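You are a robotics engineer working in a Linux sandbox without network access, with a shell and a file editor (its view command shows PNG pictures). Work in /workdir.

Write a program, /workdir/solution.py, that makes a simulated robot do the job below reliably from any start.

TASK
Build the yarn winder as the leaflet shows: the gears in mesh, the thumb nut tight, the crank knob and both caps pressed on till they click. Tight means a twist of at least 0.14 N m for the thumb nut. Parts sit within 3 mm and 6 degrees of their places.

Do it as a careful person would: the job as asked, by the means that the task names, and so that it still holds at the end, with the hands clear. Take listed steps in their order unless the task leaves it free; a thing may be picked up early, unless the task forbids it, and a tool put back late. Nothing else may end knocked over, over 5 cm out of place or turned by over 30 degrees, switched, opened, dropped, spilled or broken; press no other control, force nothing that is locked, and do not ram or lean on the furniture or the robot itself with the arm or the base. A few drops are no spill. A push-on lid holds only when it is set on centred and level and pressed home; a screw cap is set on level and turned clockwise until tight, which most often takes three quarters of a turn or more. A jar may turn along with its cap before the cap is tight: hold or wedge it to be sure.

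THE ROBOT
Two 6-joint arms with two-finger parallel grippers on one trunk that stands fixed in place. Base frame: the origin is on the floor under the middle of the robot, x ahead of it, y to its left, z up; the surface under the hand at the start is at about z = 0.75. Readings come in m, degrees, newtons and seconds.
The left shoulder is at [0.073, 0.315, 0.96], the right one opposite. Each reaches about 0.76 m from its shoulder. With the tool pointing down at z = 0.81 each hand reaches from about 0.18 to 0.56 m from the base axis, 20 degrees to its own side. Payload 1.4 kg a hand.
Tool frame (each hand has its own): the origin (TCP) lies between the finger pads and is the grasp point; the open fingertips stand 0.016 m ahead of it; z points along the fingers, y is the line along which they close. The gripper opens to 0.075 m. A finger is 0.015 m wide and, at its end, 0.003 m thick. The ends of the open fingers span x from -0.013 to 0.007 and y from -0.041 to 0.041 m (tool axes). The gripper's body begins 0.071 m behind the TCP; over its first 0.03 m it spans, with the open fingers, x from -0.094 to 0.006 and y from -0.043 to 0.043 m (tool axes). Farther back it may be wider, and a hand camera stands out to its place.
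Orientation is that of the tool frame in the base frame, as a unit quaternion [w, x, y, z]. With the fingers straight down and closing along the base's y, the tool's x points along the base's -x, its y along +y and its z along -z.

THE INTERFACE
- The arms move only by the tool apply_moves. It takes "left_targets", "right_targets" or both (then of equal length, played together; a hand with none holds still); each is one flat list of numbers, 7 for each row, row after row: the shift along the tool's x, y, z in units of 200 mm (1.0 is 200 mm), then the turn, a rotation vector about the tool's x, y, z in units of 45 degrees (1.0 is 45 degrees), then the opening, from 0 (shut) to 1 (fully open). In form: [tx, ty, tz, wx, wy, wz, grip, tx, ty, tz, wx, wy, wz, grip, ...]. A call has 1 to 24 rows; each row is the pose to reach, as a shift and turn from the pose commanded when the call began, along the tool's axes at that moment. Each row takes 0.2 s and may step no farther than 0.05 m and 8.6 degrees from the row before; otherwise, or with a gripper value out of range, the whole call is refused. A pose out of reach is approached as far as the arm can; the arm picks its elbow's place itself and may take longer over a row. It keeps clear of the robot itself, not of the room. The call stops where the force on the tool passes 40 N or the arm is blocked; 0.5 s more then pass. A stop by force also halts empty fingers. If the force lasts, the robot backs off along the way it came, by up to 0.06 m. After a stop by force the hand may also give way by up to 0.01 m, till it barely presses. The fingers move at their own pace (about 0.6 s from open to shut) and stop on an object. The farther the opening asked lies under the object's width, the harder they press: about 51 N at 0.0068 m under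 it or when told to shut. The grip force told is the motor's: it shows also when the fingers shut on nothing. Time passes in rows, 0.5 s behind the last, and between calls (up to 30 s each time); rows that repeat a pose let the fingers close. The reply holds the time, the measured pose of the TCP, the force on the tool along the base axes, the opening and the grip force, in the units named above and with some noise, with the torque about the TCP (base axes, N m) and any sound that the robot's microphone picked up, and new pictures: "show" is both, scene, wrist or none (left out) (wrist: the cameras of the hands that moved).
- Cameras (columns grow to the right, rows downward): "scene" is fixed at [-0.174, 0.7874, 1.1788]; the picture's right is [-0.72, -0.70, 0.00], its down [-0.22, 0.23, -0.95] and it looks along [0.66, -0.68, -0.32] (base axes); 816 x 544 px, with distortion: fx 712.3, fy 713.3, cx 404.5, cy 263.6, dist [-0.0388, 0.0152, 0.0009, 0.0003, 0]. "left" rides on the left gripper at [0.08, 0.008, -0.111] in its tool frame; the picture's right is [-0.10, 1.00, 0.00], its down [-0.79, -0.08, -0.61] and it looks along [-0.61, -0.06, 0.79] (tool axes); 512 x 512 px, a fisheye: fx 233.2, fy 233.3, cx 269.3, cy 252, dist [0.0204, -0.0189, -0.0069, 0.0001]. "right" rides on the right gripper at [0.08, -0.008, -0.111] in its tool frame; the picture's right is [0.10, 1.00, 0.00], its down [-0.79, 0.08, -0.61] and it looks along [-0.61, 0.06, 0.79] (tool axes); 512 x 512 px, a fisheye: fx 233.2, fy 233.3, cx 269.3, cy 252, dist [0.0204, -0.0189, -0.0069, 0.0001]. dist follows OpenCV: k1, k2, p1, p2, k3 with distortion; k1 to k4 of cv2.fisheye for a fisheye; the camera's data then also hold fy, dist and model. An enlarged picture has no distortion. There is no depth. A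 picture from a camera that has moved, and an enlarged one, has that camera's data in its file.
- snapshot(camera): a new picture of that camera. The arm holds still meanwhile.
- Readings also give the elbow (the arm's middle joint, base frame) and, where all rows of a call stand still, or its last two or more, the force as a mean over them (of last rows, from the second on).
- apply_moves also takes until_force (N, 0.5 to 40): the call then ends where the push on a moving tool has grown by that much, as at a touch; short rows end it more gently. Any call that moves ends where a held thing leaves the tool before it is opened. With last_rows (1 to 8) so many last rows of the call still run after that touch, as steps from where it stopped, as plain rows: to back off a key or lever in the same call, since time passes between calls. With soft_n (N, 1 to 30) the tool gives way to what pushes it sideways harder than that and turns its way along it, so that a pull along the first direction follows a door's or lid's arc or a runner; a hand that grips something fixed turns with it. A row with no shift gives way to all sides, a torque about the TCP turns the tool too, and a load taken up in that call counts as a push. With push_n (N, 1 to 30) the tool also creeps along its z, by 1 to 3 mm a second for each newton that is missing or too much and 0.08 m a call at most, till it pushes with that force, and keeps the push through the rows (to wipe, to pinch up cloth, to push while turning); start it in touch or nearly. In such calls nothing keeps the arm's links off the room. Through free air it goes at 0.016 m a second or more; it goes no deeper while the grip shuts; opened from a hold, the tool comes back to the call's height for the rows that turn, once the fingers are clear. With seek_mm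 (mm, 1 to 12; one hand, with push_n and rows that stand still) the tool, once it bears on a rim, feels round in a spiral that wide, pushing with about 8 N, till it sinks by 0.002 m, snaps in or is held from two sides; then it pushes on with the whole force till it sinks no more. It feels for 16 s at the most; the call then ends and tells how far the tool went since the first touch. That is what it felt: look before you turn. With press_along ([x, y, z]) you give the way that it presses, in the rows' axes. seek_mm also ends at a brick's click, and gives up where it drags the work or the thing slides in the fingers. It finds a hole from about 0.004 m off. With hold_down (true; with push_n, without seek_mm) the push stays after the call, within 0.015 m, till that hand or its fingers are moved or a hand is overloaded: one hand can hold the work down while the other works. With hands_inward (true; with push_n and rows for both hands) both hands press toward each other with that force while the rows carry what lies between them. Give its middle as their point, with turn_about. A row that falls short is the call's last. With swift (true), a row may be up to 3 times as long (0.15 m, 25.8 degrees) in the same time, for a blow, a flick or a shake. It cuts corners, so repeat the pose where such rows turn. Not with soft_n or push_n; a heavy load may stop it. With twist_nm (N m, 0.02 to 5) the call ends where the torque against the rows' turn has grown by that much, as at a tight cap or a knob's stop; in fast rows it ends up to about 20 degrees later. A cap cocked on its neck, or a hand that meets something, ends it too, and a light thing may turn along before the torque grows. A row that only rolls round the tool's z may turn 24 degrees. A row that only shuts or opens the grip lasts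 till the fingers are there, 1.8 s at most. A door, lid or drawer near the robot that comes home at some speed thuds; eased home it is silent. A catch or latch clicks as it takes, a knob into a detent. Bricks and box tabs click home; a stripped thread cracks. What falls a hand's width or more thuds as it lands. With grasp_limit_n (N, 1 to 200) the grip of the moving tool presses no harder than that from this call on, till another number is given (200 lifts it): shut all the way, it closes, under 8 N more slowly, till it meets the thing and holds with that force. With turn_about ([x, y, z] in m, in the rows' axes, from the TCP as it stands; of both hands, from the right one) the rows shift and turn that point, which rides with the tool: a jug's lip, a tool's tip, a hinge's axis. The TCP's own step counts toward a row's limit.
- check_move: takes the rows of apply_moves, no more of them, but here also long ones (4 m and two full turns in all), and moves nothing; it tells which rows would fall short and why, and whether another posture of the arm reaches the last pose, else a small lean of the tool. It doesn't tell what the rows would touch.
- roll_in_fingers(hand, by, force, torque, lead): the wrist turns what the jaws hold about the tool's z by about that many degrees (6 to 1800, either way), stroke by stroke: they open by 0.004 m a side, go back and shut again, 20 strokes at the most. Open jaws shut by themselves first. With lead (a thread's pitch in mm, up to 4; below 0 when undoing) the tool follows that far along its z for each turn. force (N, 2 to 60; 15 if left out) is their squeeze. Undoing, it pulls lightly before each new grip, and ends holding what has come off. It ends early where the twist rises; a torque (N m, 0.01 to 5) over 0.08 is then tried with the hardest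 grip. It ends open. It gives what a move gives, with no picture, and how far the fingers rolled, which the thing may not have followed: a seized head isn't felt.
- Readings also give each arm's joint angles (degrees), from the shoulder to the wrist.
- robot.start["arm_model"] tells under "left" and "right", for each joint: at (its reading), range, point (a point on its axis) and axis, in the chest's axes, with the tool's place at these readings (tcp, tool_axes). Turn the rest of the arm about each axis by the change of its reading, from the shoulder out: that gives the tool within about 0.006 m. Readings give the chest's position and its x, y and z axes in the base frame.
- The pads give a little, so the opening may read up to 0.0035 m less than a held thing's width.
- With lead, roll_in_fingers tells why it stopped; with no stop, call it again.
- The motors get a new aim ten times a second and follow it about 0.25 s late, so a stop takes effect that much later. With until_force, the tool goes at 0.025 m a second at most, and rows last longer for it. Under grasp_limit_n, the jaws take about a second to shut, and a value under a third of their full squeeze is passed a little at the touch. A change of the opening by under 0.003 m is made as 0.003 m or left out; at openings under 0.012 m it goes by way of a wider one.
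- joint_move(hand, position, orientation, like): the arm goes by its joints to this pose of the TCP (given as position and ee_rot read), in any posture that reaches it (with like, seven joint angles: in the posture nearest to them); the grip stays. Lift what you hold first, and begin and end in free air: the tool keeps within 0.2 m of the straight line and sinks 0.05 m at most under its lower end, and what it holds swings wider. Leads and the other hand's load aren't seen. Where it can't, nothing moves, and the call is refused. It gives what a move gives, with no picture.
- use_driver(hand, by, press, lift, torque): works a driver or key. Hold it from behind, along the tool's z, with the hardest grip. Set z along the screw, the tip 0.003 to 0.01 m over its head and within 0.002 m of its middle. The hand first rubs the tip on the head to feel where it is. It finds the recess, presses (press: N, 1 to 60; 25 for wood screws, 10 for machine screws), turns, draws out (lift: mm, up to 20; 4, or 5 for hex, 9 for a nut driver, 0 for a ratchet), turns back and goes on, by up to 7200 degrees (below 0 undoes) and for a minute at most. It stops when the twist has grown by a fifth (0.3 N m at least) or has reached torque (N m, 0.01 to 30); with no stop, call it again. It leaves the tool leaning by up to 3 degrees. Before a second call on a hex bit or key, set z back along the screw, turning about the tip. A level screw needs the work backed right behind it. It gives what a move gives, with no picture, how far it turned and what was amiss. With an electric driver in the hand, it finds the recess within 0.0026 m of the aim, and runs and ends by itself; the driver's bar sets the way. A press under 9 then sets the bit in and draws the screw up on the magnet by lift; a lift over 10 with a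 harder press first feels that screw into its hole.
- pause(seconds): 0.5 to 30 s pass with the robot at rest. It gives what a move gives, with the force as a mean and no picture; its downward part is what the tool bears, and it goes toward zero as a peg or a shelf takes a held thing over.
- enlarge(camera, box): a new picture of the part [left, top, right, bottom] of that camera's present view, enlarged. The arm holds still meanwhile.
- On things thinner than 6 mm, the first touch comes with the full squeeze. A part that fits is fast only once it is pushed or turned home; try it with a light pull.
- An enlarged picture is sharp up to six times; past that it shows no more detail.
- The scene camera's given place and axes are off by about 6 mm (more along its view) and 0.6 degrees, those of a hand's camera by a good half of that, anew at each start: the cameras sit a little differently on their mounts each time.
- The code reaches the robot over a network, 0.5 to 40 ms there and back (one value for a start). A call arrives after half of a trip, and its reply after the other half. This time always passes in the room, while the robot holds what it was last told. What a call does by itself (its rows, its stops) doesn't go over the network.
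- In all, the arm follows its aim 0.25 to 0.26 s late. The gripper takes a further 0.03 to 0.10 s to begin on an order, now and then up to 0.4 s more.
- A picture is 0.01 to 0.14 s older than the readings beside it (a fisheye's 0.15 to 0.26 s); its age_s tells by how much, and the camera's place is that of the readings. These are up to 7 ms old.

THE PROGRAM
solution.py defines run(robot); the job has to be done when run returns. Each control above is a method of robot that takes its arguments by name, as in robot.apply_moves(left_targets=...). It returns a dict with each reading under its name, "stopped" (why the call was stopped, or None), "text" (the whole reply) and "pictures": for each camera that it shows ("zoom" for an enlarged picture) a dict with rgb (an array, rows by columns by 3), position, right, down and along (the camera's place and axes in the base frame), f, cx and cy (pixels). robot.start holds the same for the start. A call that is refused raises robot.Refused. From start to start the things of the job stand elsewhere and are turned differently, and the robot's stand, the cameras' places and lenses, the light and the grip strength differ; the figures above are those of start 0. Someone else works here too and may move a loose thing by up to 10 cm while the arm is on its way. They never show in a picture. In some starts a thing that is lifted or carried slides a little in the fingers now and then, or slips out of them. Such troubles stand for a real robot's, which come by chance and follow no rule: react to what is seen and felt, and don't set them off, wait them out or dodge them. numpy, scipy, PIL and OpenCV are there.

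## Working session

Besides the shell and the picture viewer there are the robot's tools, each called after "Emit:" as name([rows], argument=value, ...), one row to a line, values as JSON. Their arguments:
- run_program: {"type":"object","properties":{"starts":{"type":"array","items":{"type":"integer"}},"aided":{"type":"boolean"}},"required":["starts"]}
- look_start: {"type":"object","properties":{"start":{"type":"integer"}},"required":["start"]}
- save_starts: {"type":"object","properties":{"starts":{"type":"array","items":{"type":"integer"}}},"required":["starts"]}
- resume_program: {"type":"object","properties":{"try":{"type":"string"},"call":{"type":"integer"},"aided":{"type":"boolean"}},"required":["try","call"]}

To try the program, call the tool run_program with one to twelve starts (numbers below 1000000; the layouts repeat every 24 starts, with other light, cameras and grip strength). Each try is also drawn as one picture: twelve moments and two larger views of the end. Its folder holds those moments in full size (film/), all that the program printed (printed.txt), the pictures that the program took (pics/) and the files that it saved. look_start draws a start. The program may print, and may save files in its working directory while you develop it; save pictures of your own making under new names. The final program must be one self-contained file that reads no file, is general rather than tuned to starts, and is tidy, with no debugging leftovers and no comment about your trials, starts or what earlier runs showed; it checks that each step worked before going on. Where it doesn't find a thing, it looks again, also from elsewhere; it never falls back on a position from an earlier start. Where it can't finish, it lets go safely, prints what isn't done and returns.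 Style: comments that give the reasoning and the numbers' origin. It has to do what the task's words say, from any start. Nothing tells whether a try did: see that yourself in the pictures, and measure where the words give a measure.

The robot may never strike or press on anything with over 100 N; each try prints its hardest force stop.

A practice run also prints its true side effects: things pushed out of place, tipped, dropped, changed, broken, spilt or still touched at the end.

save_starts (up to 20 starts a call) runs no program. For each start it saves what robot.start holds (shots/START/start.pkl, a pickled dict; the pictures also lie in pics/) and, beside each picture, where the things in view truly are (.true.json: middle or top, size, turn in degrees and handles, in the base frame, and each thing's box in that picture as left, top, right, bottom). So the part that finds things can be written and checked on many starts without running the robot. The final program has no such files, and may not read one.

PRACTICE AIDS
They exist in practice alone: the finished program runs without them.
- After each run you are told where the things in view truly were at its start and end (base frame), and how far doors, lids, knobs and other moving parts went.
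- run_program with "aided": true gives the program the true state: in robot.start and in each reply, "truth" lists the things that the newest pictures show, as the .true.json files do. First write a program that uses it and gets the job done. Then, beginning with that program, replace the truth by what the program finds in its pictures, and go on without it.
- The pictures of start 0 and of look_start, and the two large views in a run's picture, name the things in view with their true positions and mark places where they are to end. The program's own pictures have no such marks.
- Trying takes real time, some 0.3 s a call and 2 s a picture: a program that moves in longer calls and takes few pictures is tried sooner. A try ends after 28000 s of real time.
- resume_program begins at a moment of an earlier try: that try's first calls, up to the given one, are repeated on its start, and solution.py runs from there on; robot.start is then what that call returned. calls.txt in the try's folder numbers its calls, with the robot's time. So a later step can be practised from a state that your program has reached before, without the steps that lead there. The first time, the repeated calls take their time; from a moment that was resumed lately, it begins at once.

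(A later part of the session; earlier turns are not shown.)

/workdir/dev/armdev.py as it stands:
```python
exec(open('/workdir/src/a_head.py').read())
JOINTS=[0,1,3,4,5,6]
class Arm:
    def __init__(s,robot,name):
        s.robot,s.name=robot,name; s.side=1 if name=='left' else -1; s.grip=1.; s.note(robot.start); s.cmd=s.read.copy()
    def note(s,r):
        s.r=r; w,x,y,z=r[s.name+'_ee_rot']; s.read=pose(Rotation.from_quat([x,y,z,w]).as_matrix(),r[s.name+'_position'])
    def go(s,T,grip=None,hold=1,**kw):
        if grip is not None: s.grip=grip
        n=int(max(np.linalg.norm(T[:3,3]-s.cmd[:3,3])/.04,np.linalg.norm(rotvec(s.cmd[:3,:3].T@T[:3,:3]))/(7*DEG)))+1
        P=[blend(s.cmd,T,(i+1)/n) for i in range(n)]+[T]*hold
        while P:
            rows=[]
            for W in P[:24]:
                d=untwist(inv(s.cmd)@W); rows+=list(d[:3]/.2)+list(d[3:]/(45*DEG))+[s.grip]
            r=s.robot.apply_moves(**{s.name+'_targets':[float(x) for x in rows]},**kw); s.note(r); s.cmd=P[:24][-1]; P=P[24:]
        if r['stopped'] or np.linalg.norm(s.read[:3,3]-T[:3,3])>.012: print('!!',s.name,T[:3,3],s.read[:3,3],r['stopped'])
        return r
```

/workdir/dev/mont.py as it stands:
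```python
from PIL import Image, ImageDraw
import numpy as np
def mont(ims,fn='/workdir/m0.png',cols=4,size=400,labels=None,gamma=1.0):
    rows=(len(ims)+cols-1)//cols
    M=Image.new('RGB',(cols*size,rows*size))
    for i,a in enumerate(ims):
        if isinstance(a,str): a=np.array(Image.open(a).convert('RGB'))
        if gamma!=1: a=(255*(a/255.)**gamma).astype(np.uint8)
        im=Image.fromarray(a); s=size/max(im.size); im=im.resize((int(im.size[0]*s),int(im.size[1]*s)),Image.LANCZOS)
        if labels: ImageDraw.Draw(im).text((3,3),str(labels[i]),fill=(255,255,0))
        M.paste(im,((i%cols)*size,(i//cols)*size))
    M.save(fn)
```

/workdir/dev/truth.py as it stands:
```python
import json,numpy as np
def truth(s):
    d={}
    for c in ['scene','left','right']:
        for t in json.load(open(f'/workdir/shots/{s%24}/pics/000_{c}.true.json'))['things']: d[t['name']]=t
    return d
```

View /workdir/m0.png

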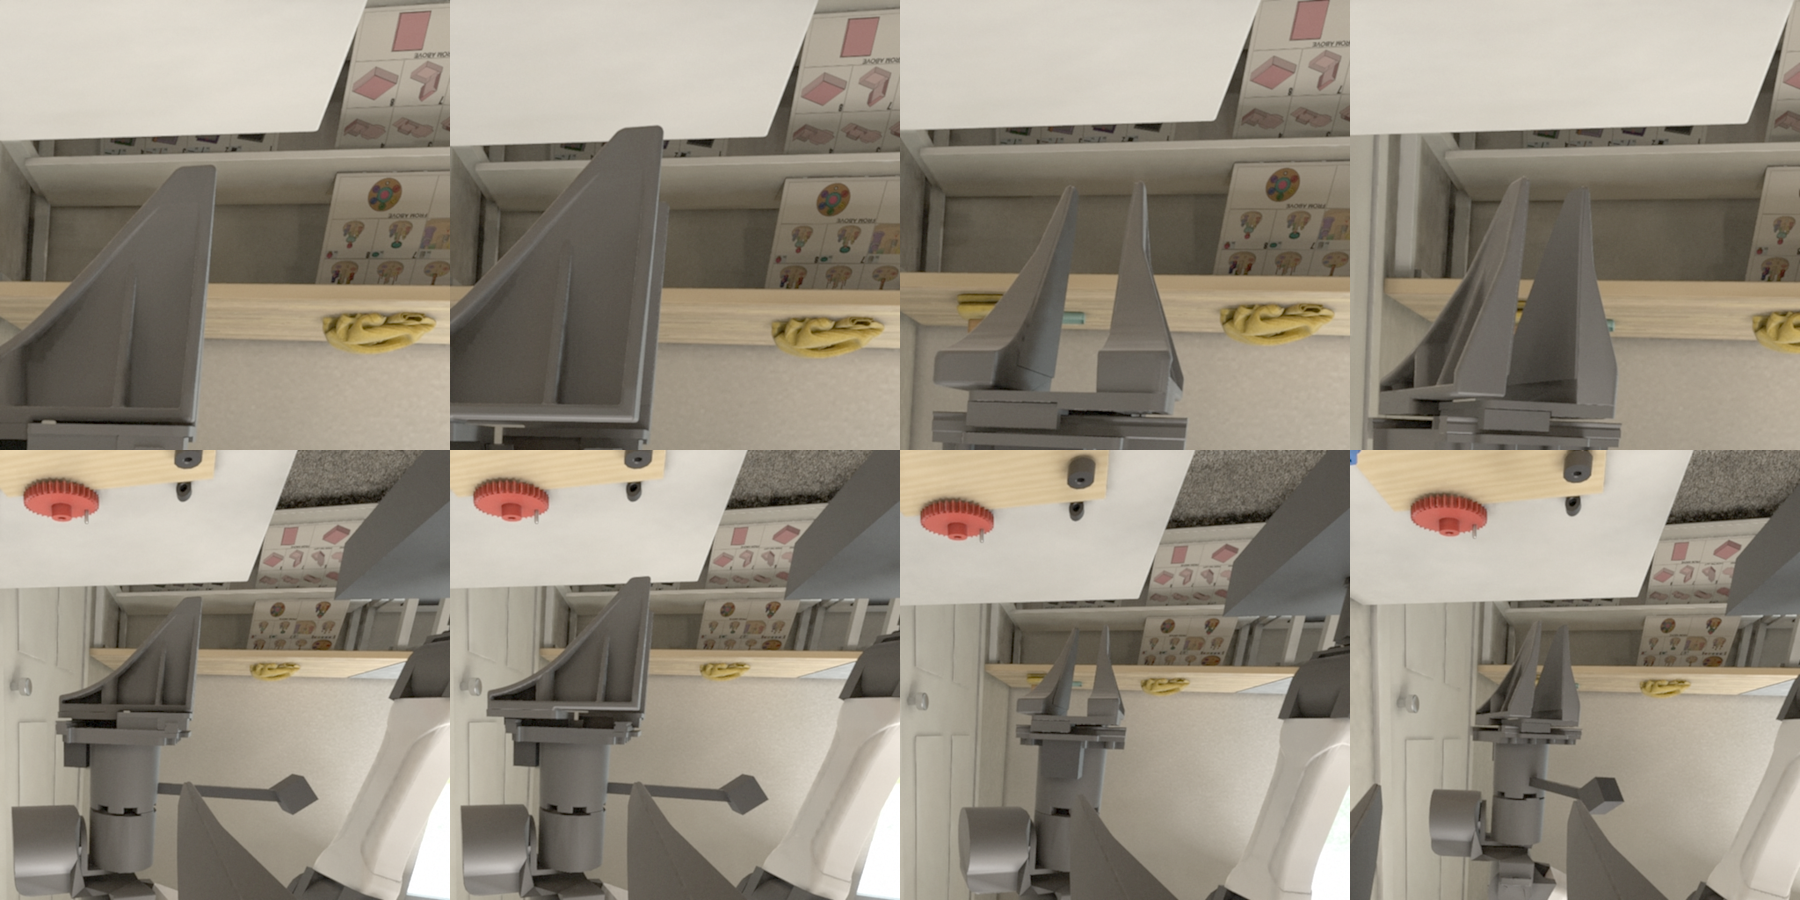

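```bash
cd /workdir && cat > src/a_head.py <<'E'
import itertools

import cv2
import numpy as np
from scipy.spatial.transform import Rotation

MM = 1e-3
DEG = np.pi / 180
EX, EY, EZ = np.eye(3)
TABLE = 0.75


class Trouble(Exception):
    """A step did not work out; the caller may try it again."""


# ---------------------------------------------------------------- geometry
# Poses are 4 x 4 matrices. Most helpers also take stacks of them.

def norm(v):
    return np.linalg.norm(v, axis=-1)


def unit(v):
    v = np.asarray(v, float)
    return v / (norm(v)[..., None] + 1e-12)


def rot(v):
    v = np.asarray(v, float)
    return Rotation.from_rotvec(v.reshape(-1, 3)).as_matrix().reshape(v.shape + (3,))


def about(axis, angle):
    return rot(np.multiply.outer(angle, axis))


def rotvec(R):
    return Rotation.from_matrix(R.reshape(-1, 3, 3)).as_rotvec().reshape(R.shape[:-1])


def pose(R=np.eye(3), p=(0, 0, 0)):
    p = np.asarray(p, float)
    T = np.zeros(np.broadcast_shapes(R.shape[:-2], p.shape[:-1]) + (4, 4))
    T[..., :3, :3], T[..., :3, 3], T[..., 3, 3] = R, p, 1
    return T


def turned_by(R, v):
    return np.einsum('...ij,...j->...i', R, v)


def inv(T):
    R = np.swapaxes(T[..., :3, :3], -1, -2)
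    return pose(R, -turned_by(R, T[..., :3, 3]))


def apply(T, X):
    """Points X as T places them; a stack of poses gives a stack of point sets."""
    X = np.asarray(X, float)
    shift = T[..., None, :3, 3] if T.ndim > 2 and X.ndim > 1 else T[..., :3, 3]
    return X @ np.swapaxes(T[..., :3, :3], -1, -2) + shift


def twist(d):
    """Pose from a shift (first three numbers) and a rotation vector."""
    d = np.asarray(d, float)
    return pose(rot(d[..., 3:]), d[..., :3])


def untwist(T):
    return np.concatenate([T[..., :3, 3], rotvec(T[..., :3, :3])], -1)


def shifted(T, d):
    return pose(T[..., :3, :3], T[..., :3, 3] + d)


def spin(angle, p=(0, 0, 0)):
    return pose(about(EZ, angle), p)


def yaw_of(T):
    return np.arctan2(T[1, 0], T[0, 0])


def angle_between(a, b):
    return np.arctan2(norm(np.cross(a, b)), np.sum(np.multiply(a, b), -1))


def turn_onto(a, b):
    """The smallest rotation that takes direction a to direction b."""
    axis = np.cross(a, b)
    if norm(axis) < 1e-6:
        axis = np.cross(a, EX if abs(a[0]) < .9 else EY)
    return rot(unit(axis) * angle_between(a, b))


def wrap(a, period=2 * np.pi):
    return (a + period / 2) % period - period / 2


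def nearest_rotation(M):
    u, _, vt = np.linalg.svd(M)
    return u @ vt


def tool_axes(heading, lean, side=0.0):
    """Fingers down, then leaning forward by lean; the camera trails behind the heading."""
    return about(EZ, heading) @ about(EX, side) @ about(-EY, lean) @ np.diag([-1., 1, -1])


def blend(A, B, s):
    """Poses on the straight way from A to B."""
    R = A[:3, :3] @ about(rotvec(A[:3, :3].T @ B[:3, :3]), s)
    return pose(R, A[:3, 3] + np.multiply.outer(s, B[:3, 3] - A[:3, 3]))
E
cat > src/b_kin.py <<'E'
# ---------------------------------------------------------------- the arm's joints

class Chain:
    """An arm as its motors read it.

    Angles count from the pose with the upper arm upright and the tool level and ahead. There the
    joints turn about the base's z, y, y, y, z and x, which allows a closed solution.
    """
    AXES = np.array([EZ, EY, EY, EY, EZ, EX])
    LEVEL = np.array([0, 0, 90, 0, 90, 0])
    TOOL = np.array([[0., 0, 1], [0, 1, 0], [-1, 0, 0]])

    def __init__(self, start, name):
        model = start['arm_model'][name]
        at, limits, points, axes = (np.array(model[k], float)[[0, 1, 3, 4, 5, 6]]
                                    for k in ('at', 'range', 'point', 'axis'))
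        T, origins, signs = pose(p=start['chest position']), [], []
        for i in range(6):
            origins.append(apply(T, points[i]))
            signs.append(np.sign(T[:3, :3] @ axes[i] @ self.AXES[i]))
            R = about(unit(axes[i]), (self.LEVEL[i] - at[i]) * DEG)
            T = T @ pose(R, points[i] - R @ points[i])
        origins[4] = origins[5] = np.r_[origins[4][:2], origins[5][2]]  # the wrist axes meet
        self.foot = origins[0]
        self.links = np.diff(origins + [apply(T, model['tcp'])], axis=0) * [1, 0, 1]
        self.limits = np.sort((limits - self.LEVEL[:, None]) * np.array(signs)[:, None]) * DEG

    def frames(self, angles):
        """The tool's pose, and each joint's place and axis."""
        R, p, places, axes = np.eye(3), self.foot + 0 * angles[..., :1], [], []
        for i in range(6):
            R = R @ about(self.AXES[i], angles[..., i])
            places.append(p)
            axes.append(R @ self.AXES[i])
            p = p + R @ self.links[i]
        return pose(R @ self.TOOL, p), np.stack(places, -2), np.stack(axes, -2)

    def tool(self, angles):
        return self.frames(angles)[0]

    def solve(self, T):
        R = T[..., :3, :3] @ self.TOOL.T
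        wrist = T[..., :3, 3] - R @ self.links[5] - self.foot
        swing = np.arctan2(wrist[..., 1], wrist[..., 0])
        M = about(EZ, -swing) @ R
        pitch = np.arctan2(-M[..., 2, 0], M[..., 0, 0])
        # In the arm's upright plane, as complex numbers.
        first, upper, fore, hand = self.links[:4, 0] + 1j * self.links[:4, 2]
        span = norm(wrist[..., :2]) + 1j * wrist[..., 2] - first - hand * np.exp(-1j * pitch)
        cos = (abs(span) ** 2 - abs(upper) ** 2 - abs(fore) ** 2) / abs(2 * upper * fore)
        elbow = np.arccos(np.clip(cos, -1, 1)) - np.angle(upper / fore)
        shoulder = np.angle((upper + fore * np.exp(-1j * elbow)) / span)
        return np.stack([swing, shoulder, elbow, wrap(pitch - shoulder - elbow),
                         np.arcsin(np.clip(M[..., 1, 0], -1, 1)),
                         np.arctan2(-M[..., 1, 2], M[..., 1, 1])], -1)

    def slack(self, angles):
        """Angle left to the nearest limit. A nearly straight elbow and a wrist bent fully
        sideways count as limits too: there small moves of the tool need large ones of the joints."""
        upper, fore = self.links[1:3, 0] + 1j * self.links[1:3, 2]
        room = np.minimum(angles - self.limits[:, 0], self.limits[:, 1] - angles).min(-1)
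        bend = angles[..., 2] + np.angle(upper / fore)
        return np.minimum(room, np.minimum((bend - 14 * DEG) / 2, 78 * DEG - abs(angles[..., 4])))

    def weight_torques(self, angles):
        """Torque of the links' weight on each joint. The masses (kg) are rough guesses: the
        calibration scales each torque anyway."""
        T, P, A = self.frames(angles)
        lumps = [(1.0, (P[..., 1, :] + P[..., 2, :]) / 2, 2), (1.0, (P[..., 2, :] + P[..., 3, :]) / 2, 3),
                 (0.4, P[..., 4, :], 4), (0.9, apply(T, [-.04, 0, -.125]), 6)]
        return sum((np.cross(place[..., None, :] - P, -9.8 * mass * EZ) * A).sum(-1) * (np.arange(6) < n)
                   for mass, place, n in lumps)


class Calibration:
    """How the true arm differs from its readings: an offset and a give under load at each joint,
    a shift and tilt of the arm's foot, and one of the camera on its mount."""
    SPREAD = np.r_[[3 * DEG] * 6, 1e-6, [.5 * DEG] * 4, 1e-6,
                   [4 * MM] * 3, [.7 * DEG] * 3, [3 * MM] * 3, [.4 * DEG] * 3]

    def __init__(self, chain, mount):
        self.chain, self.x = chain, np.zeros(len(self.SPREAD))
        self.mount = mount  # the camera in the tool's frame, as told
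        self.eye = mount    # the same as measured on the fingers

    def errors(self, angles, x):
        foot = pose(p=self.chain.foot)
        return (x[..., :6] + x[..., 6:12] * self.chain.weight_torques(angles),
                foot @ twist(x[..., 12:18]) @ inv(foot), self.mount @ twist(x[..., 18:]))

    def camera(self, told, x=None):
        """True pose of the camera from the pose that came with its picture."""
        angles = self.chain.solve(told @ inv(self.mount))
        give, foot, mount = self.errors(angles, self.x if x is None else x)
        return foot @ self.chain.tool(angles + give) @ mount

    def tool(self, angles):
        give, foot, mount = self.errors(angles, self.x)
        return foot @ self.chain.tool(angles + give) @ mount @ inv(self.eye)

    def solve(self, T):
        """The readings at which the tool truly is at T, and their slack."""
        _, foot, mount = self.errors(np.zeros(6), self.x)
        true = self.chain.solve(inv(foot) @ T @ self.eye @ inv(mount))
        angles = true - self.errors(true, self.x)[0]
        angles = true - self.errors(angles, self.x)[0]
        return angles, np.minimum(self.chain.slack(angles), self.chain.slack(true))
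E
cat > src/c_shape.py <<'E'
# ---------------------------------------------------------------- solid models
# Models are written in millimetres and kept in metres.

def circle(r, z, n=48, at=(0, 0), phase=0):
    a = phase * DEG + np.arange(n) * 2 * np.pi / n
    return np.c_[at[0] + r * np.cos(a), at[1] + r * np.sin(a), np.full(n, float(z))]


def rectangle(a, b, z, at=(0, 0), corner=0):
    arc = np.linspace(0, 1, 7 if corner else 1)
    return np.array([(at[0] + sx * (a / 2 - corner) + corner * np.cos(t),
                      at[1] + sy * (b / 2 - corner) + corner * np.sin(t), z)
                     for k, (sx, sy) in enumerate([(1, 1), (-1, 1), (-1, -1), (1, -1)])
                     for t in (k + arc) * np.pi / 2])


class Shape:
    """A solid made of convex pieces, with sample points along every edge that a camera may see."""

    def __init__(self, step=None):
        self.step, self.rows, self.pieces, self.corners = step, [], [], []

    def edge(self, a, b, n1, n2, crease, tag):
        count = max(1, round(norm(b - a) / self.step))
        for s in (np.arange(count) + .5) / count:
            self.rows.append(np.r_[(a + (b - a) * s) * MM, unit(b - a), n1, n2, crease, tag])

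    def loft(self, rings, tag=0, creases=True):
        """Add the solid between rings of points that run anticlockwise and follow one another upward."""
        n = len(rings[0])
        up = unit(np.cross(rings[0][1] - rings[0][0], rings[0][2] - rings[0][1]))
        normals = [np.tile(-up, (n, 1))]
        for a, b in zip(rings, rings[1:]):
            sides = unit(np.cross(np.roll(a, -1, 0) - b, np.roll(b, -1, 0) - a))
            normals.append(sides)
            faces = np.r_[sides[::max(1, n // 16)], [up, -up]]
            self.corners.append(np.r_[a, b] * MM)
            self.pieces.append(np.c_[faces, (self.corners[-1] @ faces.T).max(0)])
        normals.append(np.tile(up, (n, 1)))
        for j, i in itertools.product(range(len(rings) if self.step else 0), range(n)):
            here, above, beside = normals[j][i], normals[j + 1][i], normals[j][i - 1]
            self.edge(rings[j][i], rings[j][(i + 1) % n], here, above, creases and here @ above < .6, tag)
            if j:
                self.edge(rings[j - 1][i], rings[j][i], here, beside, creases and here @ beside < .6, tag)
        return self

    def lathe(self, profile, n=48, at=(0, 0), phase=0, **options):
        return self.loft([circle(r, z, n, at, phase) for r, z in profile], **options)

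    def box(self, a, b, low, high, at=(0, 0), corner=0, **options):
        return self.loft([rectangle(a, b, z, at, corner) for z in (low, high)], **options)

    def hole(self, ring, facing=EZ, tag=0):
        """Add the rim of a hole in a face."""
        for a, b in zip(ring, np.roll(ring, -1, 0)):
            self.edge(a, b, facing, facing, True, tag)
        return self

    def done(self):
        rows = np.array(self.rows).reshape(-1, 14)
        self.points, self.along, self.n1, self.n2 = np.split(rows[:, :12], 4, axis=1)
        self.crease, self.tag = rows[:, 12] > 0, rows[:, 13].astype(int)
        self.planes = np.vstack(self.pieces).astype(np.float32)
        self.first = np.cumsum([0] + [len(p) for p in self.pieces[:-1]])
        self.hull = np.vstack(self.corners)
        self.low, self.high = self.hull.min(0), self.hull.max(0)
        self.middle = (self.low + self.high) / 2
        self.radius = norm(self.hull - self.middle).max()
        del self.rows
        return self

    def distance(self, X):
        """Distance of points from the solid, below zero inside; near corners it comes out short."""
        beyond = X.astype(np.float32) @ self.planes[:, :3].T - self.planes[:, 3]
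        return np.maximum.reduceat(beyond, self.first, axis=1).min(1)

    def crossed(self, X, eye, grow=-.15 * MM):
        """Whether the line of sight meets the solid before each point, and whether behind it."""
        closing = (eye - X).astype(np.float32) @ self.planes[:, :3].T
        room = self.planes[:, 3] + np.float32(grow) - X.astype(np.float32) @ self.planes[:, :3].T
        t = room / np.where(closing == 0, np.float32(1e-9), closing)
        enter = np.maximum.reduceat(np.where(closing < 0, t, -9), self.first, axis=1)
        leave = np.minimum.reduceat(np.where(closing >= 0, t, 9), self.first, axis=1)
        through = enter < leave
        return (through & (leave > 0) & (enter < 1)).any(1), (through & (enter < 0)).any(1)

    def seen(self, eye):
        """The edge samples that show from eye, and which of them are on the outline."""
        front1, front2 = (((eye - self.points) * n).sum(1) > 0 for n in (self.n1, self.n2))
        rim = front1 != front2
        index = np.flatnonzero(rim | (front1 & self.crease))
        hidden, backed = self.crossed(self.points[index], eye)
        return index[~hidden], (rim[index] & ~backed)[~hidden]
E
cat > src/e_view.py <<'E'
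# ---------------------------------------------------------------- pictures

class View:
    """A picture with its lens. told is the camera's pose as reported, pose the calibrated one."""

    def __init__(self, picture):
        self.rgb = picture['rgb']
        self.size = np.array(self.rgb.shape[1::-1])
        self.f = np.array([picture['f'], picture.get('fy', picture['f'])])
        self.centre = np.array([picture['cx'], picture['cy']]) - .5  # pixel middles are whole numbers
        self.fisheye = picture['dist'] if picture.get('model') == 'fisheye' else None
        axes = np.array([picture['right'], picture['down'], picture['along']]).T
        self.told = self.pose = pose(nearest_rotation(axes), picture['position'])
        self.own = []  # (shape, pose in the camera) of what rides with the camera
        r, g, b = np.moveaxis(cv2.GaussianBlur(self.rgb.astype(np.float32), (0, 0), .7), 2, 0)
        self.colour = np.dstack([(r + g + b) / 3, 2 * (r - g), 2 * (b - g)])
        self.fields = {}

    def bent(self, angle):
        k, a2 = self.fisheye, angle ** 2
        return 1 + a2 * (k[0] + a2 * (k[1] + a2 * (k[2] + a2 * k[3])))

    def pixel(self, X):
        """Pixels of points given in the camera's frame."""
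        if self.fisheye is None:
            return X[..., :2] / np.maximum(X[..., 2:], 1e-4) * self.f + self.centre
        angle = np.minimum(np.arctan2(norm(X[..., :2]), X[..., 2]), 1.25)
        return unit(X[..., :2]) * (angle * self.bent(angle))[..., None] * self.f + self.centre

    def inside(self, u, margin=2):
        ok = ((u > margin) & (u < self.size - 1 - margin)).all(-1)
        # The fisheye's picture is a disc; it darkens from about 245 pixels out.
        return ok if self.fisheye is None else ok & (norm(u - self.centre) < 245 - margin)

    def sample(self, image, u):
        grid = u.reshape(len(u), -1, 2).astype(np.float32)
        values = cv2.remap(image, grid, None, cv2.INTER_LINEAR, borderMode=cv2.BORDER_REPLICATE)
        return values.reshape(u.shape[:-1] + image.shape[2:])

    def hidden(self, X, others, grow=.6 * MM):
        """Which points (camera frame) lie behind the own hand or other things (shape, true pose)."""
        hidden = np.zeros(len(X), bool)
        rays, to_camera = unit(X), inv(self.pose)
        for shape, T in self.own + [(shape, to_camera @ T) for shape, T in others]:
            middle = apply(T, shape.middle)
            near = ~hidden & (norm(np.cross(rays, middle)) < shape.radius + grow)
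            if near.any():
                back = inv(T)
                hidden[near] = shape.crossed(apply(back, X[near]), back[:3, 3], grow)[0]
        return hidden

    def profiles(self, image, u, normal, steps):
        """The image along each normal, averaged over three pixels sideways."""
        line = u[:, None] + steps[:, None] * normal[:, None]
        side = (normal[:, ::-1] * [1, -1])[:, None]
        return sum(self.sample(image, line + k * side) for k in (-1, 0, 1)) / 3

    def find_edges(self, u, normal, reach, grey=1.):
        """Offset (pixels) and contrast of the likeliest colour edge along each normal."""
        step = max(.5, reach / 12)
        steps = np.arange(-round(reach / step) - 2, round(reach / step) + 3) * step
        colour = self.profiles(self.colour, u, normal, steps)
        colour *= np.float32([grey, 1, 1]) / (colour[..., 0].mean(1) + 12)[:, None, None]
        slope = norm(colour[:, 2:] - colour[:, :-2])
        before, here, after = slope[:, :-2], slope[:, 1:-1], slope[:, 2:]
        score = ((here >= after) & (here > before)) * np.sqrt(here) * np.exp(-.8 * (steps[2:-2] / reach) ** 2)
        best = np.arange(len(u)), score.argmax(1)
        a, b, c = before[best], here[best], after[best]
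        offset = steps[2:-2][best[1]] + step * np.clip(.5 * (a - c) / np.minimum(a - 2 * b + c, -1e-9), -1, 1)
        return offset, b * (score[best] > 0)

    def find_outline(self, u, normal, reach, field):
        """The same for an outline: where the thing's own colour (field) falls off going outward.
        Shading and shadows make stronger edges nearby that would mislead a plain search."""
        step = max(.5, reach / 12)
        steps = np.arange(-round(reach / step) - 2, round(reach / step) + 3) * step
        like = self.profiles(field, u, normal, steps)
        fall = (like[:, :-4] - like[:, 4:]).clip(0)
        best = np.arange(len(u)), (fall * np.exp(-.5 * (steps[2:-2] / reach) ** 2)).argmax(1)
        offset = steps[2:-2][best[1]]
        finer, contrast = self.find_edges(u + offset[:, None] * normal, normal, max(1., step), grey=.3)
        return offset + finer * (contrast > 0), fall[best]


class Match:
    """A model's edges laid over a picture, each matched with an edge within reach (m)."""

    def __init__(self, view, shape, T, reach, others=(), field=None):
        local = inv(view.pose) @ T
        index, outline = shape.seen(inv(local)[:3, 3])
        X = apply(local, shape.points[index])
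        u = view.pixel(X)
        lens = np.stack([view.pixel(X + 1e-5 * axis) - u for axis in np.eye(3)], -1) / 1e-5
        along = turned_by(lens, shape.along[index] @ local[:3, :3].T)
        keep = view.inside(u) & (X[:, 2] > .01) & (norm(along) > .2 * view.f[0] / norm(X))
        keep[keep] = ~view.hidden(X[keep], others)
        self.index, self.outline, X, self.u, lens, along = (a[keep] for a in (index, outline, X, u, lens, along))
        self.normal = unit(along)[:, ::-1] * [1, -1]
        outward = turned_by(lens, (shape.n1 + shape.n2)[self.index] @ local[:3, :3].T)
        self.normal[(self.normal * outward).sum(1) < 0] *= -1
        # Pixels along the normal for a small twist of the camera, and for one of the thing.
        push = np.einsum('ni,nij->nj', self.normal, lens)
        self.by_camera = -np.c_[push, np.cross(X, push)]
        push = push @ local[:3, :3]
        self.by_thing = np.c_[push, np.cross(shape.points[self.index], push)]
        self.scale = norm(push)
        self.offset = self.contrast = self.weight = self.expected = np.zeros(len(X))
        if len(X):
            self.search(view, shape, reach, field)

    def search(self, view, shape, reach, field):
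        pixels = float(np.clip(reach * np.median(self.scale), 2, 60))
        self.offset, self.contrast = view.find_edges(self.u, self.normal, pixels)
        own = self.outline & (shape.tag[self.index] == 0)
        if field is not None and own.any():
            self.offset[own], fall = view.find_outline(self.u[own], self.normal[own], pixels, field)
            self.contrast[own] = fall * .3
        # Inner edges only count once the outline has brought the model close.
        usable = self.outline.copy() if reach > 2.6 * MM else ~self.crowded(shape)
        self.expected = usable * np.where(self.outline, 1, .5)
        self.spread = max(.3, pixels / 5)
        self.weight = (self.expected * (self.contrast > .015) * np.minimum(self.contrast / .1, 1)
                       / (1 + (self.offset / self.spread) ** 2) ** 2)

    def crowded(self, shape):
        """Edges with a parallel one under 3.5 pixels away: in the picture the two blur into one."""
        u, normal = self.u.astype(np.float32), self.normal.astype(np.float32)
        side = normal[:, ::-1] * np.float32([1, -1])
        across = abs(normal @ u.T - (normal * u).sum(1)[:, None])
        along = abs(side @ u.T - (side * u).sum(1)[:, None])
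        near = along < (3 + .6 * shape.step * MM * self.scale)[:, None]
        return (near & (across > .7) & (across < 3.5) & (across > along / 2) & (abs(normal @ normal.T) > .8)).any(1)

    def equations(self, J):
        """Normal equations of the robust least squares step. Neighbouring samples share their
        errors, so one sample counts as if it were good to four times the search's spread."""
        weight = self.weight / (4 * self.spread) ** 2
        return J.T @ (J * weight[:, None]), J.T @ (weight * self.offset)
E
cat > dev/build.py <<'E'
import glob,sys
def source(): return '\n\n'.join(open(f).read() for f in sorted(glob.glob('/workdir/src/*.py')))
if __name__=='__main__':
    s=source()
    if len(sys.argv)>1 and sys.argv[1]!='final': s+='\n\nexec(open("/workdir/dev/hooks.py").read())\n'+open(sys.argv[1]).read()
    open('/workdir/solution.py','w').write(s); print(len(s.splitlines()),'lines')
E
cat > dev/env.py <<'E'
import sys,glob,pickle,time; sys.path.insert(0,'/workdir/dev')
for _f in sorted(glob.glob('/workdir/src/*.py')): exec(compile(open(_f).read(),_f,'exec'))
from mont import mont
from truth import truth
np.set_printoptions(precision=4,suppress=True,linewidth=160)
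def readpose(r,h):
    w,x,y,z=r[h+'_ee_rot']; return pose(Rotation.from_quat([x,y,z,w]).as_matrix(),r[h+'_position'])
def draw(view,items,scale=2,gamma=.7,others=(),im=None,col=None):
    if im is None: im=cv2.resize((255*(view.rgb/255.)**gamma).astype(np.uint8),None,fx=scale,fy=scale,interpolation=cv2.INTER_CUBIC)
    for sh,T in items:
        m=Match(view,sh,T,1*MM,others)
        for p,o in zip(m.u,m.outline): cv2.circle(im,tuple(int(x) for x in np.round((p+.5)*scale-.5)),1 if scale>1 else 0,col or ((0,255,0) if o else (0,255,255)),-1)
    return im
E
cat > dev/t.py <<'E'
exec(open('/workdir/dev/env.py').read())
s,log,fing=pickle.load(open('runs/007_start17/log.pkl','rb'))
for l in log[::3]:
    h=l['hand']; c=Chain(s,h); T=readpose(l['r'],h); a=c.solve(T); print(h,(a/DEG).round(1),l['r'][h+'_joint angles'],np.abs(c.tool(a)-T).max().round(6),(c.slack(a)/DEG).round(1),c.weight_torques(a).round(2))
print(c.links,c.limits/DEG)
cal=Calibration(c,inv(readpose(s,'right'))@View(s['pictures']['right']).told); cal.x=np.random.randn(24)*cal.SPREAD*.5
a2,sl=cal.solve(np.stack([T,T])); print(np.abs(cal.tool(a2)-T).max())
E
python3 dev/t.py
```

```text
left [ 18.6  23.8 -15.4  71.7  -0.7   3.8] [-18.5, 23.9, 0.0, 74.5, 71.8, 89.4, -3.6] 0.0 16.3 [0.   7.55 4.62 0.19 0.   0.  ]
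left [-26.5  13.2   1.   68.5  -6.6  42.7] [26.6, 13.4, 0.0, 90.8, 68.6, 83.4, -42.7] 0.0 19.5 [ 0.    6.25  4.59  0.14  0.02 -0.  ]
left [-13.5   8.4  15.6  32.  -15.5  -3.4] [13.6, 8.3, 0.0, 105.7, 31.9, 74.5, 3.4] 0.0 38.9 [0.   6.13 5.07 0.7  0.08 0.01]
right [-0.  19.3 -4.2 50.4  0.1 -0.1] [0.0, 19.3, 0.0, 85.9, 50.3, 89.8, -0.1] 0.0 29.0 [ 0.    7.36  4.96  0.51 -0.   -0.  ]
right [ 31.6  40.  -38.3  73.1  -0.2   1.4] [31.6, 40.1, 0.0, 51.7, 73.1, 90.1, 1.3] 0.0 12.0 [ 0.    9.32  4.66  0.31  0.   -0.  ]
right [36.7 18.8 -5.7 71.7  0.1  1.7] [36.6, 18.6, 0.0, 84.5, 71.6, 89.9, 1.7] 0.0 16.3 [ 0.    6.86  4.53  0.08 -0.   -0.  ]
[[ 0.02   -0.      0.0409]
 [ 0.      0.      0.264 ]
 [ 0.245   0.      0.06  ]
 [ 0.074  -0.      0.    ]
 [ 0.      0.      0.    ]
 [ 0.1663 -0.     -0.0441]] [[-148.  173.]
 [ -88.  118.]
 [ -88.   85.]
 [ -88.   88.]
 [ -88.   88.]
 [-118.  118.]]
1.757344252623083e-05
```

```bash
cd /workdir && cat > dev/t.py <<'E'
exec(open('/workdir/dev/env.py').read())
import os
for n in list(range(12))+[17]:
    s,log,fing=pickle.load(open(glob.glob(f'runs/00[67]_start{n}/log.pkl')[0],'rb')); d=truth(n)
    for h in('left','right'):
        C={k:[] for k in('table','base','board')}
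        for l in log:
            if l['hand']!=h: continue
            v=View(l['pic']); ch=np.dstack([v.colour[...,0],v.colour[...,1:]/(v.colour[...,:1]+4)])
            def get(P):
                u=v.pixel(apply(inv(v.pose),P)); ok=v.inside(u,25)&(u[:,1]<215); return v.sample(ch,u)[ok]
            g=np.random.rand(400,3)-.5
            tb=get(g*[.3,1.2,0]+[.4,0,.75]); tb=tb[(abs(tb[:,2])<.4)&(tb[:,0]>100)]; L=np.median(tb[:,0]); C['table'].append(tb)
            for k,name,sz,z in(('base','yarn winder base',[.23,.05,0],.77),('board','gear board' if h=='left' else 'cone board',[.14,.19,0],.758)):
                t=d[name]; C[k].append(get(apply(spin(t['yaw']*DEG,t['centre'][:2]+[z]),g*sz))/[L,1,1])
        M={k:np.median(np.vstack(c),0) for k,c in C.items()}; w=M['table']*[0,1,1]
        print(n,h[0],M['table'].round(2),'base',(M['base']-w).round(2),'board',(M['board']-w).round(2),'iqr',np.ptp(np.percentile(np.vstack(C['base']),[25,75],axis=0),axis=0).round(2))
E
python3 dev/t.py
```

```text
0 l [141.71   0.09  -0.27] base [ 0.7   0.67 -0.57] board [ 0.82  0.3  -0.41] iqr [0.11 0.08 0.08]
0 r [152.32   0.11  -0.23] base [ 0.74  0.66 -0.6 ] board [ 0.8   0.33 -0.46] iqr [0.04 0.03 0.03]
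1 l [162.53   0.11  -0.16] base [ 0.74  0.64 -0.58] board [ 0.87  0.28 -0.41] iqr [0.1  0.04 0.04]
1 r [165.1    0.08  -0.16] base [ 0.68  0.66 -0.58] board [ 0.85  0.31 -0.44] iqr [0.12 0.04 0.04]
2 l [160.44   0.06  -0.14] base [ 0.72  0.6  -0.54] board [ 0.9   0.27 -0.41] iqr [0.15 0.1  0.12]
2 r [144.73   0.08  -0.12] base [ 0.74  0.65 -0.59] board [ 0.82  0.32 -0.44] iqr [0.06 0.05 0.05]
3 l [153.39   0.01  -0.21] base [ 0.73  0.62 -0.61] board [ 0.85  0.28 -0.42] iqr [0.14 0.06 0.06]
3 r [158.65   0.06  -0.18] base [ 0.68  0.65 -0.6 ] board [ 0.85  0.31 -0.46] iqr [0.1  0.04 0.04]
4 l [176.9    0.01  -0.13] base [ 0.9   0.15 -0.15] board [ 0.82  0.28 -0.41] iqr [0.27 0.56 0.59]
4 r [186.17  -0.14  -0.05] base [ 0.66  0.58 -0.64] board [ 0.88  0.28 -0.48] iqr [0.11 0.07 0.07]
5 l [143.14   0.15  -0.2 ] base [ 0.7   0.66 -0.56] board [ 0.9   0.29 -0.42] iqr [0.14 0.1  0.11]
5 r [134.58   0.11  -0.16] base [ 0.71  0.67 -0.61] board [ 0.77  0.35 -0.46] iqr [0.07 0.04 0.04]
6 l [135.15   0.12  -0.27] base [ 0.67  0.7  -0.58] board [ 0.86  0.31 -0.39] iqr [0.14 0.05 0.04]
6 r [166.08  -0.02  -0.2 ] base [ 0.73  0.64 -0.6 ] board [ 0.84  0.3  -0.45] iqr [0.1  0.04 0.05]
7 l [163.12   0.05  -0.12] base [ 0.7   0.6  -0.61] board [ 0.87  0.27 -0.44] iqr [0.11 0.07 0.07]
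7 r [154.53   0.25  -0.3 ] base [ 0.73  0.67 -0.56] board [ 0.85  0.33 -0.42] iqr [0.09 0.04 0.04]
8 l [152.56   0.    -0.15] base [ 0.71  0.63 -0.61] board [ 0.78  0.29 -0.44] iqr [0.13 0.08 0.08]
8 r [162.76   0.08  -0.14] base [ 0.71  0.63 -0.62] board [ 0.79  0.31 -0.47] iqr [0.07 0.04 0.04]
9 l [168.74  -0.01  -0.09] base [ 0.7   0.61 -0.63] board [ 0.88  0.25 -0.43] iqr [0.14 0.08 0.08]
9 r [179.73   0.01  -0.08] base [ 0.74  0.59 -0.63] board [ 0.79  0.3  -0.47] iqr [0.05 0.04 0.04]
10 l [177.92   0.08  -0.11] base [ 0.74  0.6  -0.62] board [ 0.9   0.27 -0.41] iqr [0.15 0.04 0.06]
10 r [192.17   0.16  -0.13] base [ 0.68  0.63 -0.61] board [ 0.86  0.31 -0.44] iqr [0.11 0.06 0.05]
11 l [142.18   0.1   -0.29] base [ 0.77  0.61 -0.47] board [ 0.86  0.3  -0.38] iqr [0.13 0.14 0.15]
11 r [132.62   0.27  -0.33] base [ 0.74  0.7  -0.53] board [ 0.87  0.35 -0.41] iqr [0.1  0.04 0.04]
17 l [159.28   0.09  -0.2 ] base [ 0.73  0.63 -0.6 ] board [ 0.87  0.28 -0.43] iqr [0.13 0.05 0.05]
17 r [179.65   0.1   -0.18] base [ 0.67  0.67 -0.59] board [ 0.87  0.31 -0.45] iqr [0.1  0.05 0.04]
```

```bash
cd /workdir && cat > src/d_models.py <<'E'
FINGER = np.array([  # z, front x, back x, inner y, outer y
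    (-71, -94, 6, 3, 28), (-64, -94, 6, 3, 28), (-54, -70, 5.5, 2, 22), (-30, -42, 4, 1, 13),
    (-4, -22, 3, 0, 5.5), (14, -8, 2, 0, 2.5), (16, -6.5, 1.5, 0, 1.5)])
GRIP_MAX = 75 * MM


def finger_shape(side, sections=FINGER):
    return Shape(2).loft([rectangle(back - front, outer - inner, z, ((back + front) / 2, side * (outer + inner) / 2))
                          for z, front, back, inner, outer in sections], creases=False).done()


FINGERS = {side: finger_shape(side) for side in (1, -1)}
PALM = Shape().box(94, 104, -95, -71, (-42, 0)).lathe([(30, -200), (30, -95)], 16, (-44, 0)).done()


def hand_shapes(opening):
    return [(PALM, pose())] + [(shape, pose(p=side * opening / 2 * EY)) for side, shape in FINGERS.items()]


def base_shape(H=20, b=2., cr=15, x1=-88, x2=-17.3, x3=23.35, wr=9, wh=3.5, r1=5, h1=26, rt=4, ht=36.3, r2=4, h2=30.1, r3=3, h3=133.6,
               sx=92.5, tx=127.5, ty=25, sa=7, sb=12.5, L=290, W=110):
    s = Shape(3.1415)
    s.loft([rectangle(L - 2 * i, W - 2 * i, z, corner=cr - i) for z, i in ((0, b), (b, 0), (H - b, 0), (H, b))], creases=False)
    for x in (x1, x2, x3): s.lathe([(wr, H), (wr, H + wh)], 24, (x, 0), tag=1)
    s.lathe([(r1, H + wh), (r1, H + h1)], 24, (x1, 0), tag=2); s.lathe([(rt, H + h1), (rt, H + ht - 1), (rt - 1, H + ht)], 24, (x1, 0), tag=2)
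    s.lathe([(r2, H + wh), (r2, H + h2 - 1), (r2 - 1, H + h2)], 24, (x2, 0), tag=2); s.lathe([(r3, H + wh), (r3, H + h3 - 1), (r3 - 1, H + h3)], 24, (x3, 0), tag=3)
    s.step = 1.51
    for at in ((sx, 0), (tx, ty)): s.hole(rectangle(sa, sb, H, at), tag=4)
    return s.done()


def board_shape(L=200, W=250, H=8, b=1.5):
    return Shape(6.283).loft([rectangle(L - 2 * i, W - 2 * i, z) for z, i in ((0, b), (b, 0), (H - b, 0), (H, b))], creases=False).done()
E
cat > src/f_survey.py <<'E'
# ---------------------------------------------------------------- colours

def ramp(value, low, high):
    return np.clip((value - low) / (high - low), 0, 1).astype(np.float32)


def table_colour(view):
    """Median red, green and blue of the bare table in a fisheye picture."""
    X = apply(inv(view.pose), grid((.25, .6), (-.6, .6), .01, TABLE).reshape(-1, 3))
    u = view.pixel(X)
    keep = view.inside(u, 30)
    keep[keep] = ~view.hidden(X[keep], ())
    rgb = view.sample(view.rgb, u[keep]).astype(float)
    pale = (rgb[:, 2] > .72 * rgb[:, 0]) & (rgb.mean(1) > .6 * np.percentile(rgb.mean(1), 90))
    return np.median(rgb[pale], 0)


def likeness(view, colour):
    """How well each pixel suits a material, from 0 to 1. Tints are taken against the table's
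    grey, which removes the cast of the lamp and of the camera."""
    if colour not in view.fields:
        rgb = cv2.GaussianBlur(view.rgb.astype(np.float32), (0, 0), .7) * np.float32(view.white.mean() / view.white)
        grey = rgb.mean(2)
        red, blue = (2 * (rgb[..., k] - rgb[..., 1]) / (grey + 4) for k in (0, 2))
        view.fields[colour] = np.ascontiguousarray(MATERIALS[colour](red, blue, grey / view.white.mean()))
    return view.fields[colour]


MATERIALS = {
    'wood': lambda r, b, g: ramp(r - b, .15, .6),
    'beech': lambda r, b, g: ramp(r, .38, .55) * ramp(-b, .2, .4) * ramp(r, 1.3, 1.),
    'board': lambda r, b, g: ramp(r - b, .35, .6) * ramp(r, .56, .42),
}


# ---------------------------------------------------------------- base, boards and calibration

def grid(xs, ys, step, z):
    x, y = np.meshgrid(np.arange(*xs, step), np.arange(*ys, step), indexing='ij')
    return np.dstack([x, y, np.full_like(x, z)])


def overlay(views, points, image_of, others=()):
    """What the views show at each point of a grid, and how much each view counts there."""
    values, weights = [], []
    for view in views:
        X = apply(inv(view.pose), points.reshape(-1, 3))
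        u = view.pixel(X)
        clear = view.inside(u, 12)
        clear[clear] = ~view.hidden(X[clear], others, 3 * MM)
        values.append(view.sample(image_of(view), u.reshape(points.shape[:2] + (2,))))
        weights.append((clear * (.25 / norm(X)) ** 2).reshape(points.shape[:2]))
    return np.array(values), np.array(weights)


def find_slab(views, colour, size, height, yaws, side=0):
    """The best place for a rectangle of that colour in a plan of the table made from the views."""
    step = 4 * MM
    points = grid((.14, .8), (-.66, .66), step, TABLE + height)
    like, weight = overlay(views, points, lambda view: likeness(view, colour))
    plan = (((like - .4) * weight).sum(0) / (weight.sum(0) + .2)).astype(np.float32)
    offsets = grid((-44 * step, 44.5 * step), (-44 * step, 44.5 * step), step, 0)
    best = (-np.inf, None)
    for yaw in yaws:
        beyond = (abs(offsets @ about(EZ, yaw))[..., :2] - np.array(size) / 2).max(-1)
        score = cv2.filter2D(plan, -1, ramp(beyond, step, -step), borderType=cv2.BORDER_CONSTANT)
        score[side * points[..., 1] < 0] = -np.inf
        place = np.unravel_index(score.argmax(), score.shape)
        if score[place] > best[0]:
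            best = score[place], spin(yaw, points[place] - height * EZ)
    return best[1], best[0] * step ** 2 / np.prod(size)


class Fixture:
    """Something that stands flat on the table."""

    def __init__(self, shape, T, colour):
        self.shape, self.pose, self.colour = shape, T, colour


def adjust(shots, fixtures, reaches):
    """Fit the arms' calibrations and the fixtures' places together to the edges in the pictures.

    shots holds (calibration, views taken from one pose). What the arm model cannot explain, about
    0.4 mm and 0.1 degrees, is left free for each pose."""
    arms = list({id(cal): cal for cal, _ in shots}.values())
    n = len(Calibration.SPREAD)
    first_fixture, first_shot = n * len(arms), n * len(arms) + 3 * len(fixtures)
    spread = np.r_[np.tile(Calibration.SPREAD, len(arms)), np.tile([.05, .05, .3], len(fixtures)),
                   np.tile([.4 * MM] * 3 + [.1 * DEG] * 3, len(shots))]
    rest = np.zeros((len(shots), 6))
    for reach in reaches:
        H = np.diag(spread ** -2)
        b = -np.r_[np.ravel([cal.x for cal in arms]), np.zeros(3 * len(fixtures)), rest.ravel()] / spread ** 2
        found = expected = 0
        for k, (cal, views) in enumerate(shots):
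            poses = cal.camera(views[0].told, cal.x + np.r_[np.zeros((1, n)), np.eye(n) * 1e-5])
            by_arm = untwist(inv(poses[0]) @ poses[1:]).T / 1e-5
            for view, (f, fixture) in itertools.product(views, enumerate(fixtures)):
                view.pose = poses[0] @ twist(rest[k])
                others = [(other.shape, other.pose) for other in fixtures[:f]]
                match = Match(view, fixture.shape, fixture.pose, reach, others, likeness(view, fixture.colour))
                columns = np.r_[n * arms.index(cal) + np.arange(n), first_fixture + 3 * f + np.arange(3),
                                first_shot + 6 * k + np.arange(6)]
                dH, db = match.equations(np.c_[match.by_camera @ by_arm, match.by_thing[:, [0, 1, 5]], match.by_camera])
                H[np.ix_(columns, columns)] += dH
                b[columns] += db
                found += (match.expected * (abs(match.offset) < 1) * (match.contrast > .03)).sum()
                expected += match.expected.sum()
        step = np.linalg.solve(H, b)
        for cal, change in zip(arms, step[:first_fixture].reshape(-1, n)):
            cal.x = cal.x + change
        for fixture, (x, y, yaw) in zip(fixtures, step[first_fixture:first_shot].reshape(-1, 3)):
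            fixture.pose = fixture.pose @ spin(yaw, (x, y, 0))
        rest += step[first_shot:].reshape(-1, 6)
    for (cal, views), left in zip(shots, rest):
        for view in views:
            view.pose = cal.camera(view.told) @ twist(left)
    adjust.rest = rest
    return found / max(expected, 1)
E
cat > dev/cal.py <<'E'
exec(open('/workdir/dev/env.py').read())
BASE=base_shape(); BOARD=board_shape()
def load(n):
    s,log,fing=pickle.load(open(sorted(glob.glob(f'runs/00[67]_start{n}/log.pkl'))[-1],'rb'))
    cals={};shots={}
    for h in('left','right'):
        L=[l for l in log if l['hand']==h]; V=[View(l['pic']) for l in L]
        d=np.mean([untwist(inv(readpose(l['r'],h))@v.told) for l,v in zip(L,V)],0)
        cals[h]=Calibration(Chain(s,h),twist(d))
        for l,v in zip(L,V):
            v.own=[(sh,inv(cals[h].eye)@T) for sh,T in hand_shapes(l['r'][h+'_opening'])]; v.white=table_colour(v)
        shots[h]=[(cals[h],[v]) for v in V]
    return s,cals,shots,fing
def calibrate(n):
    s,cals,shots,fing=load(n); d=truth(n); F={}; t0=time.time()
    for h,side in(('left',1),('right',-1)):
        V=[v[0] for c,v in shots[h]]
        B,sb=find_slab(V,'beech',(.29,.11),.02,np.arange(0,180,3)*DEG); Bo,so=find_slab(V,'board',(.2,.25),.008,np.arange(0,180,3)*DEG,side)
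        F[h]=[Fixture(BASE,B,'wood'),Fixture(BOARD,Bo,'wood')]
        q=adjust(shots[h],F[h],np.array([25,18,12,8,5,3])*MM)
        sc=[sum((lambda m:(np.minimum(m.contrast,.15)*(BASE.tag[m.index]>0)*(abs(m.offset)<1.5)).sum())(Match(v,BASE,F[h][0].pose@spin(a),2*MM)) for v in V) for a in (0,np.pi)]
        F[h][0].pose=F[h][0].pose@spin(np.pi*np.argmax(sc))
        print(n,h[0],'slab',round(sb,2),round(so,2),'q',round(q,2),np.round(sc),end=' | ')
    D=F['left'][0].pose@inv(F['right'][0].pose); c=cals['right']; foot=pose(p=c.chain.foot)
    c.x[12:18]=untwist(inv(foot)@D@foot@twist(c.x[12:18])); F['right'][1].pose=D@F['right'][1].pose
    fx=F['left']+F['right'][1:]
    q=adjust(shots['left']+shots['right'],fx,np.array([5,3,2,2,1.5,1.5,1,1])*MM)
    print('q',round(q,2),'rest',(adjust.rest.std(0)*([1e3]*3+[57.3]*3)).round(2),round(time.time()-t0),'s')
    for f,k in zip(fx,('yarn winder base','gear board','cone board')): print('   ',((f.pose[:2,3]-d[k]['centre'][:2])*1e3).round(1),(wrap(yaw_of(f.pose)/DEG-d[k]['yaw'],360 if 'base' in k else 180)).round(1),end='')
    print()
    return s,cals,shots,fing,fx
if __name__=='__main__':
    for n in map(int,sys.argv[1:]):
        s,cals,shots,fing,fx=calibrate(n)
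        for h,c in cals.items(): print('      ',(c.x[:6]/DEG).round(1),(c.x[7:11]/DEG).round(2),(c.x[12:15]*1e3).round(1),(c.x[15:18]/DEG).round(2),(c.x[18:21]*1e3).round(1),(c.x[21:]/DEG).round(2))
        pickle.dump(({h:c.x for h,c in cals.items()},{h:[v[0].pose for c,v in S] for h,S in shots.items()},[f.pose for f in fx]),open(f'dev/cal{n}.pkl','wb'))
E
python3 dev/cal.py 17 3 0
```

```text
17 l slab 0.41 0.4 q 0.81 [122. 285.] | 17 r slab 0.44 0.32 q 0.82 [106. 339.] | Traceback (most recent call last):
  File "/workdir/dev/cal.py", line 34, in <module>
    s,cals,shots,fing,fx=calibrate(n)
                         ~~~~~~~~~^^^
  File "/workdir/dev/cal.py", line 27, in calibrate
    q=adjust(shots['left']+shots['right'],fx,np.array([5,3,2,2,1.5,1.5,1,1])*MM)
  File "/workdir/src/f_survey.py", line 105, in adjust
    dH, db = match.equations(np.c_[match.by_camera @ by_arm, match.by_thing[:, [0, 1, 5]], match.by_camera])
             ~~~~~~~~~~~~~~~^^^^^^^^^^^^^^^^^^^^^^^^^^^^^^^^^^^^^^^^^^^^^^^^^^^^^^^^^^^^^^^^^^^^^^^^^^^^^^^^
  File "/workdir/src/e_view.py", line 137, in equations
    weight = self.weight / (4 * self.spread) ** 2
                                ^^^^^^^^^^^
AttributeError: 'Match' object has no attribute 'spread'
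```

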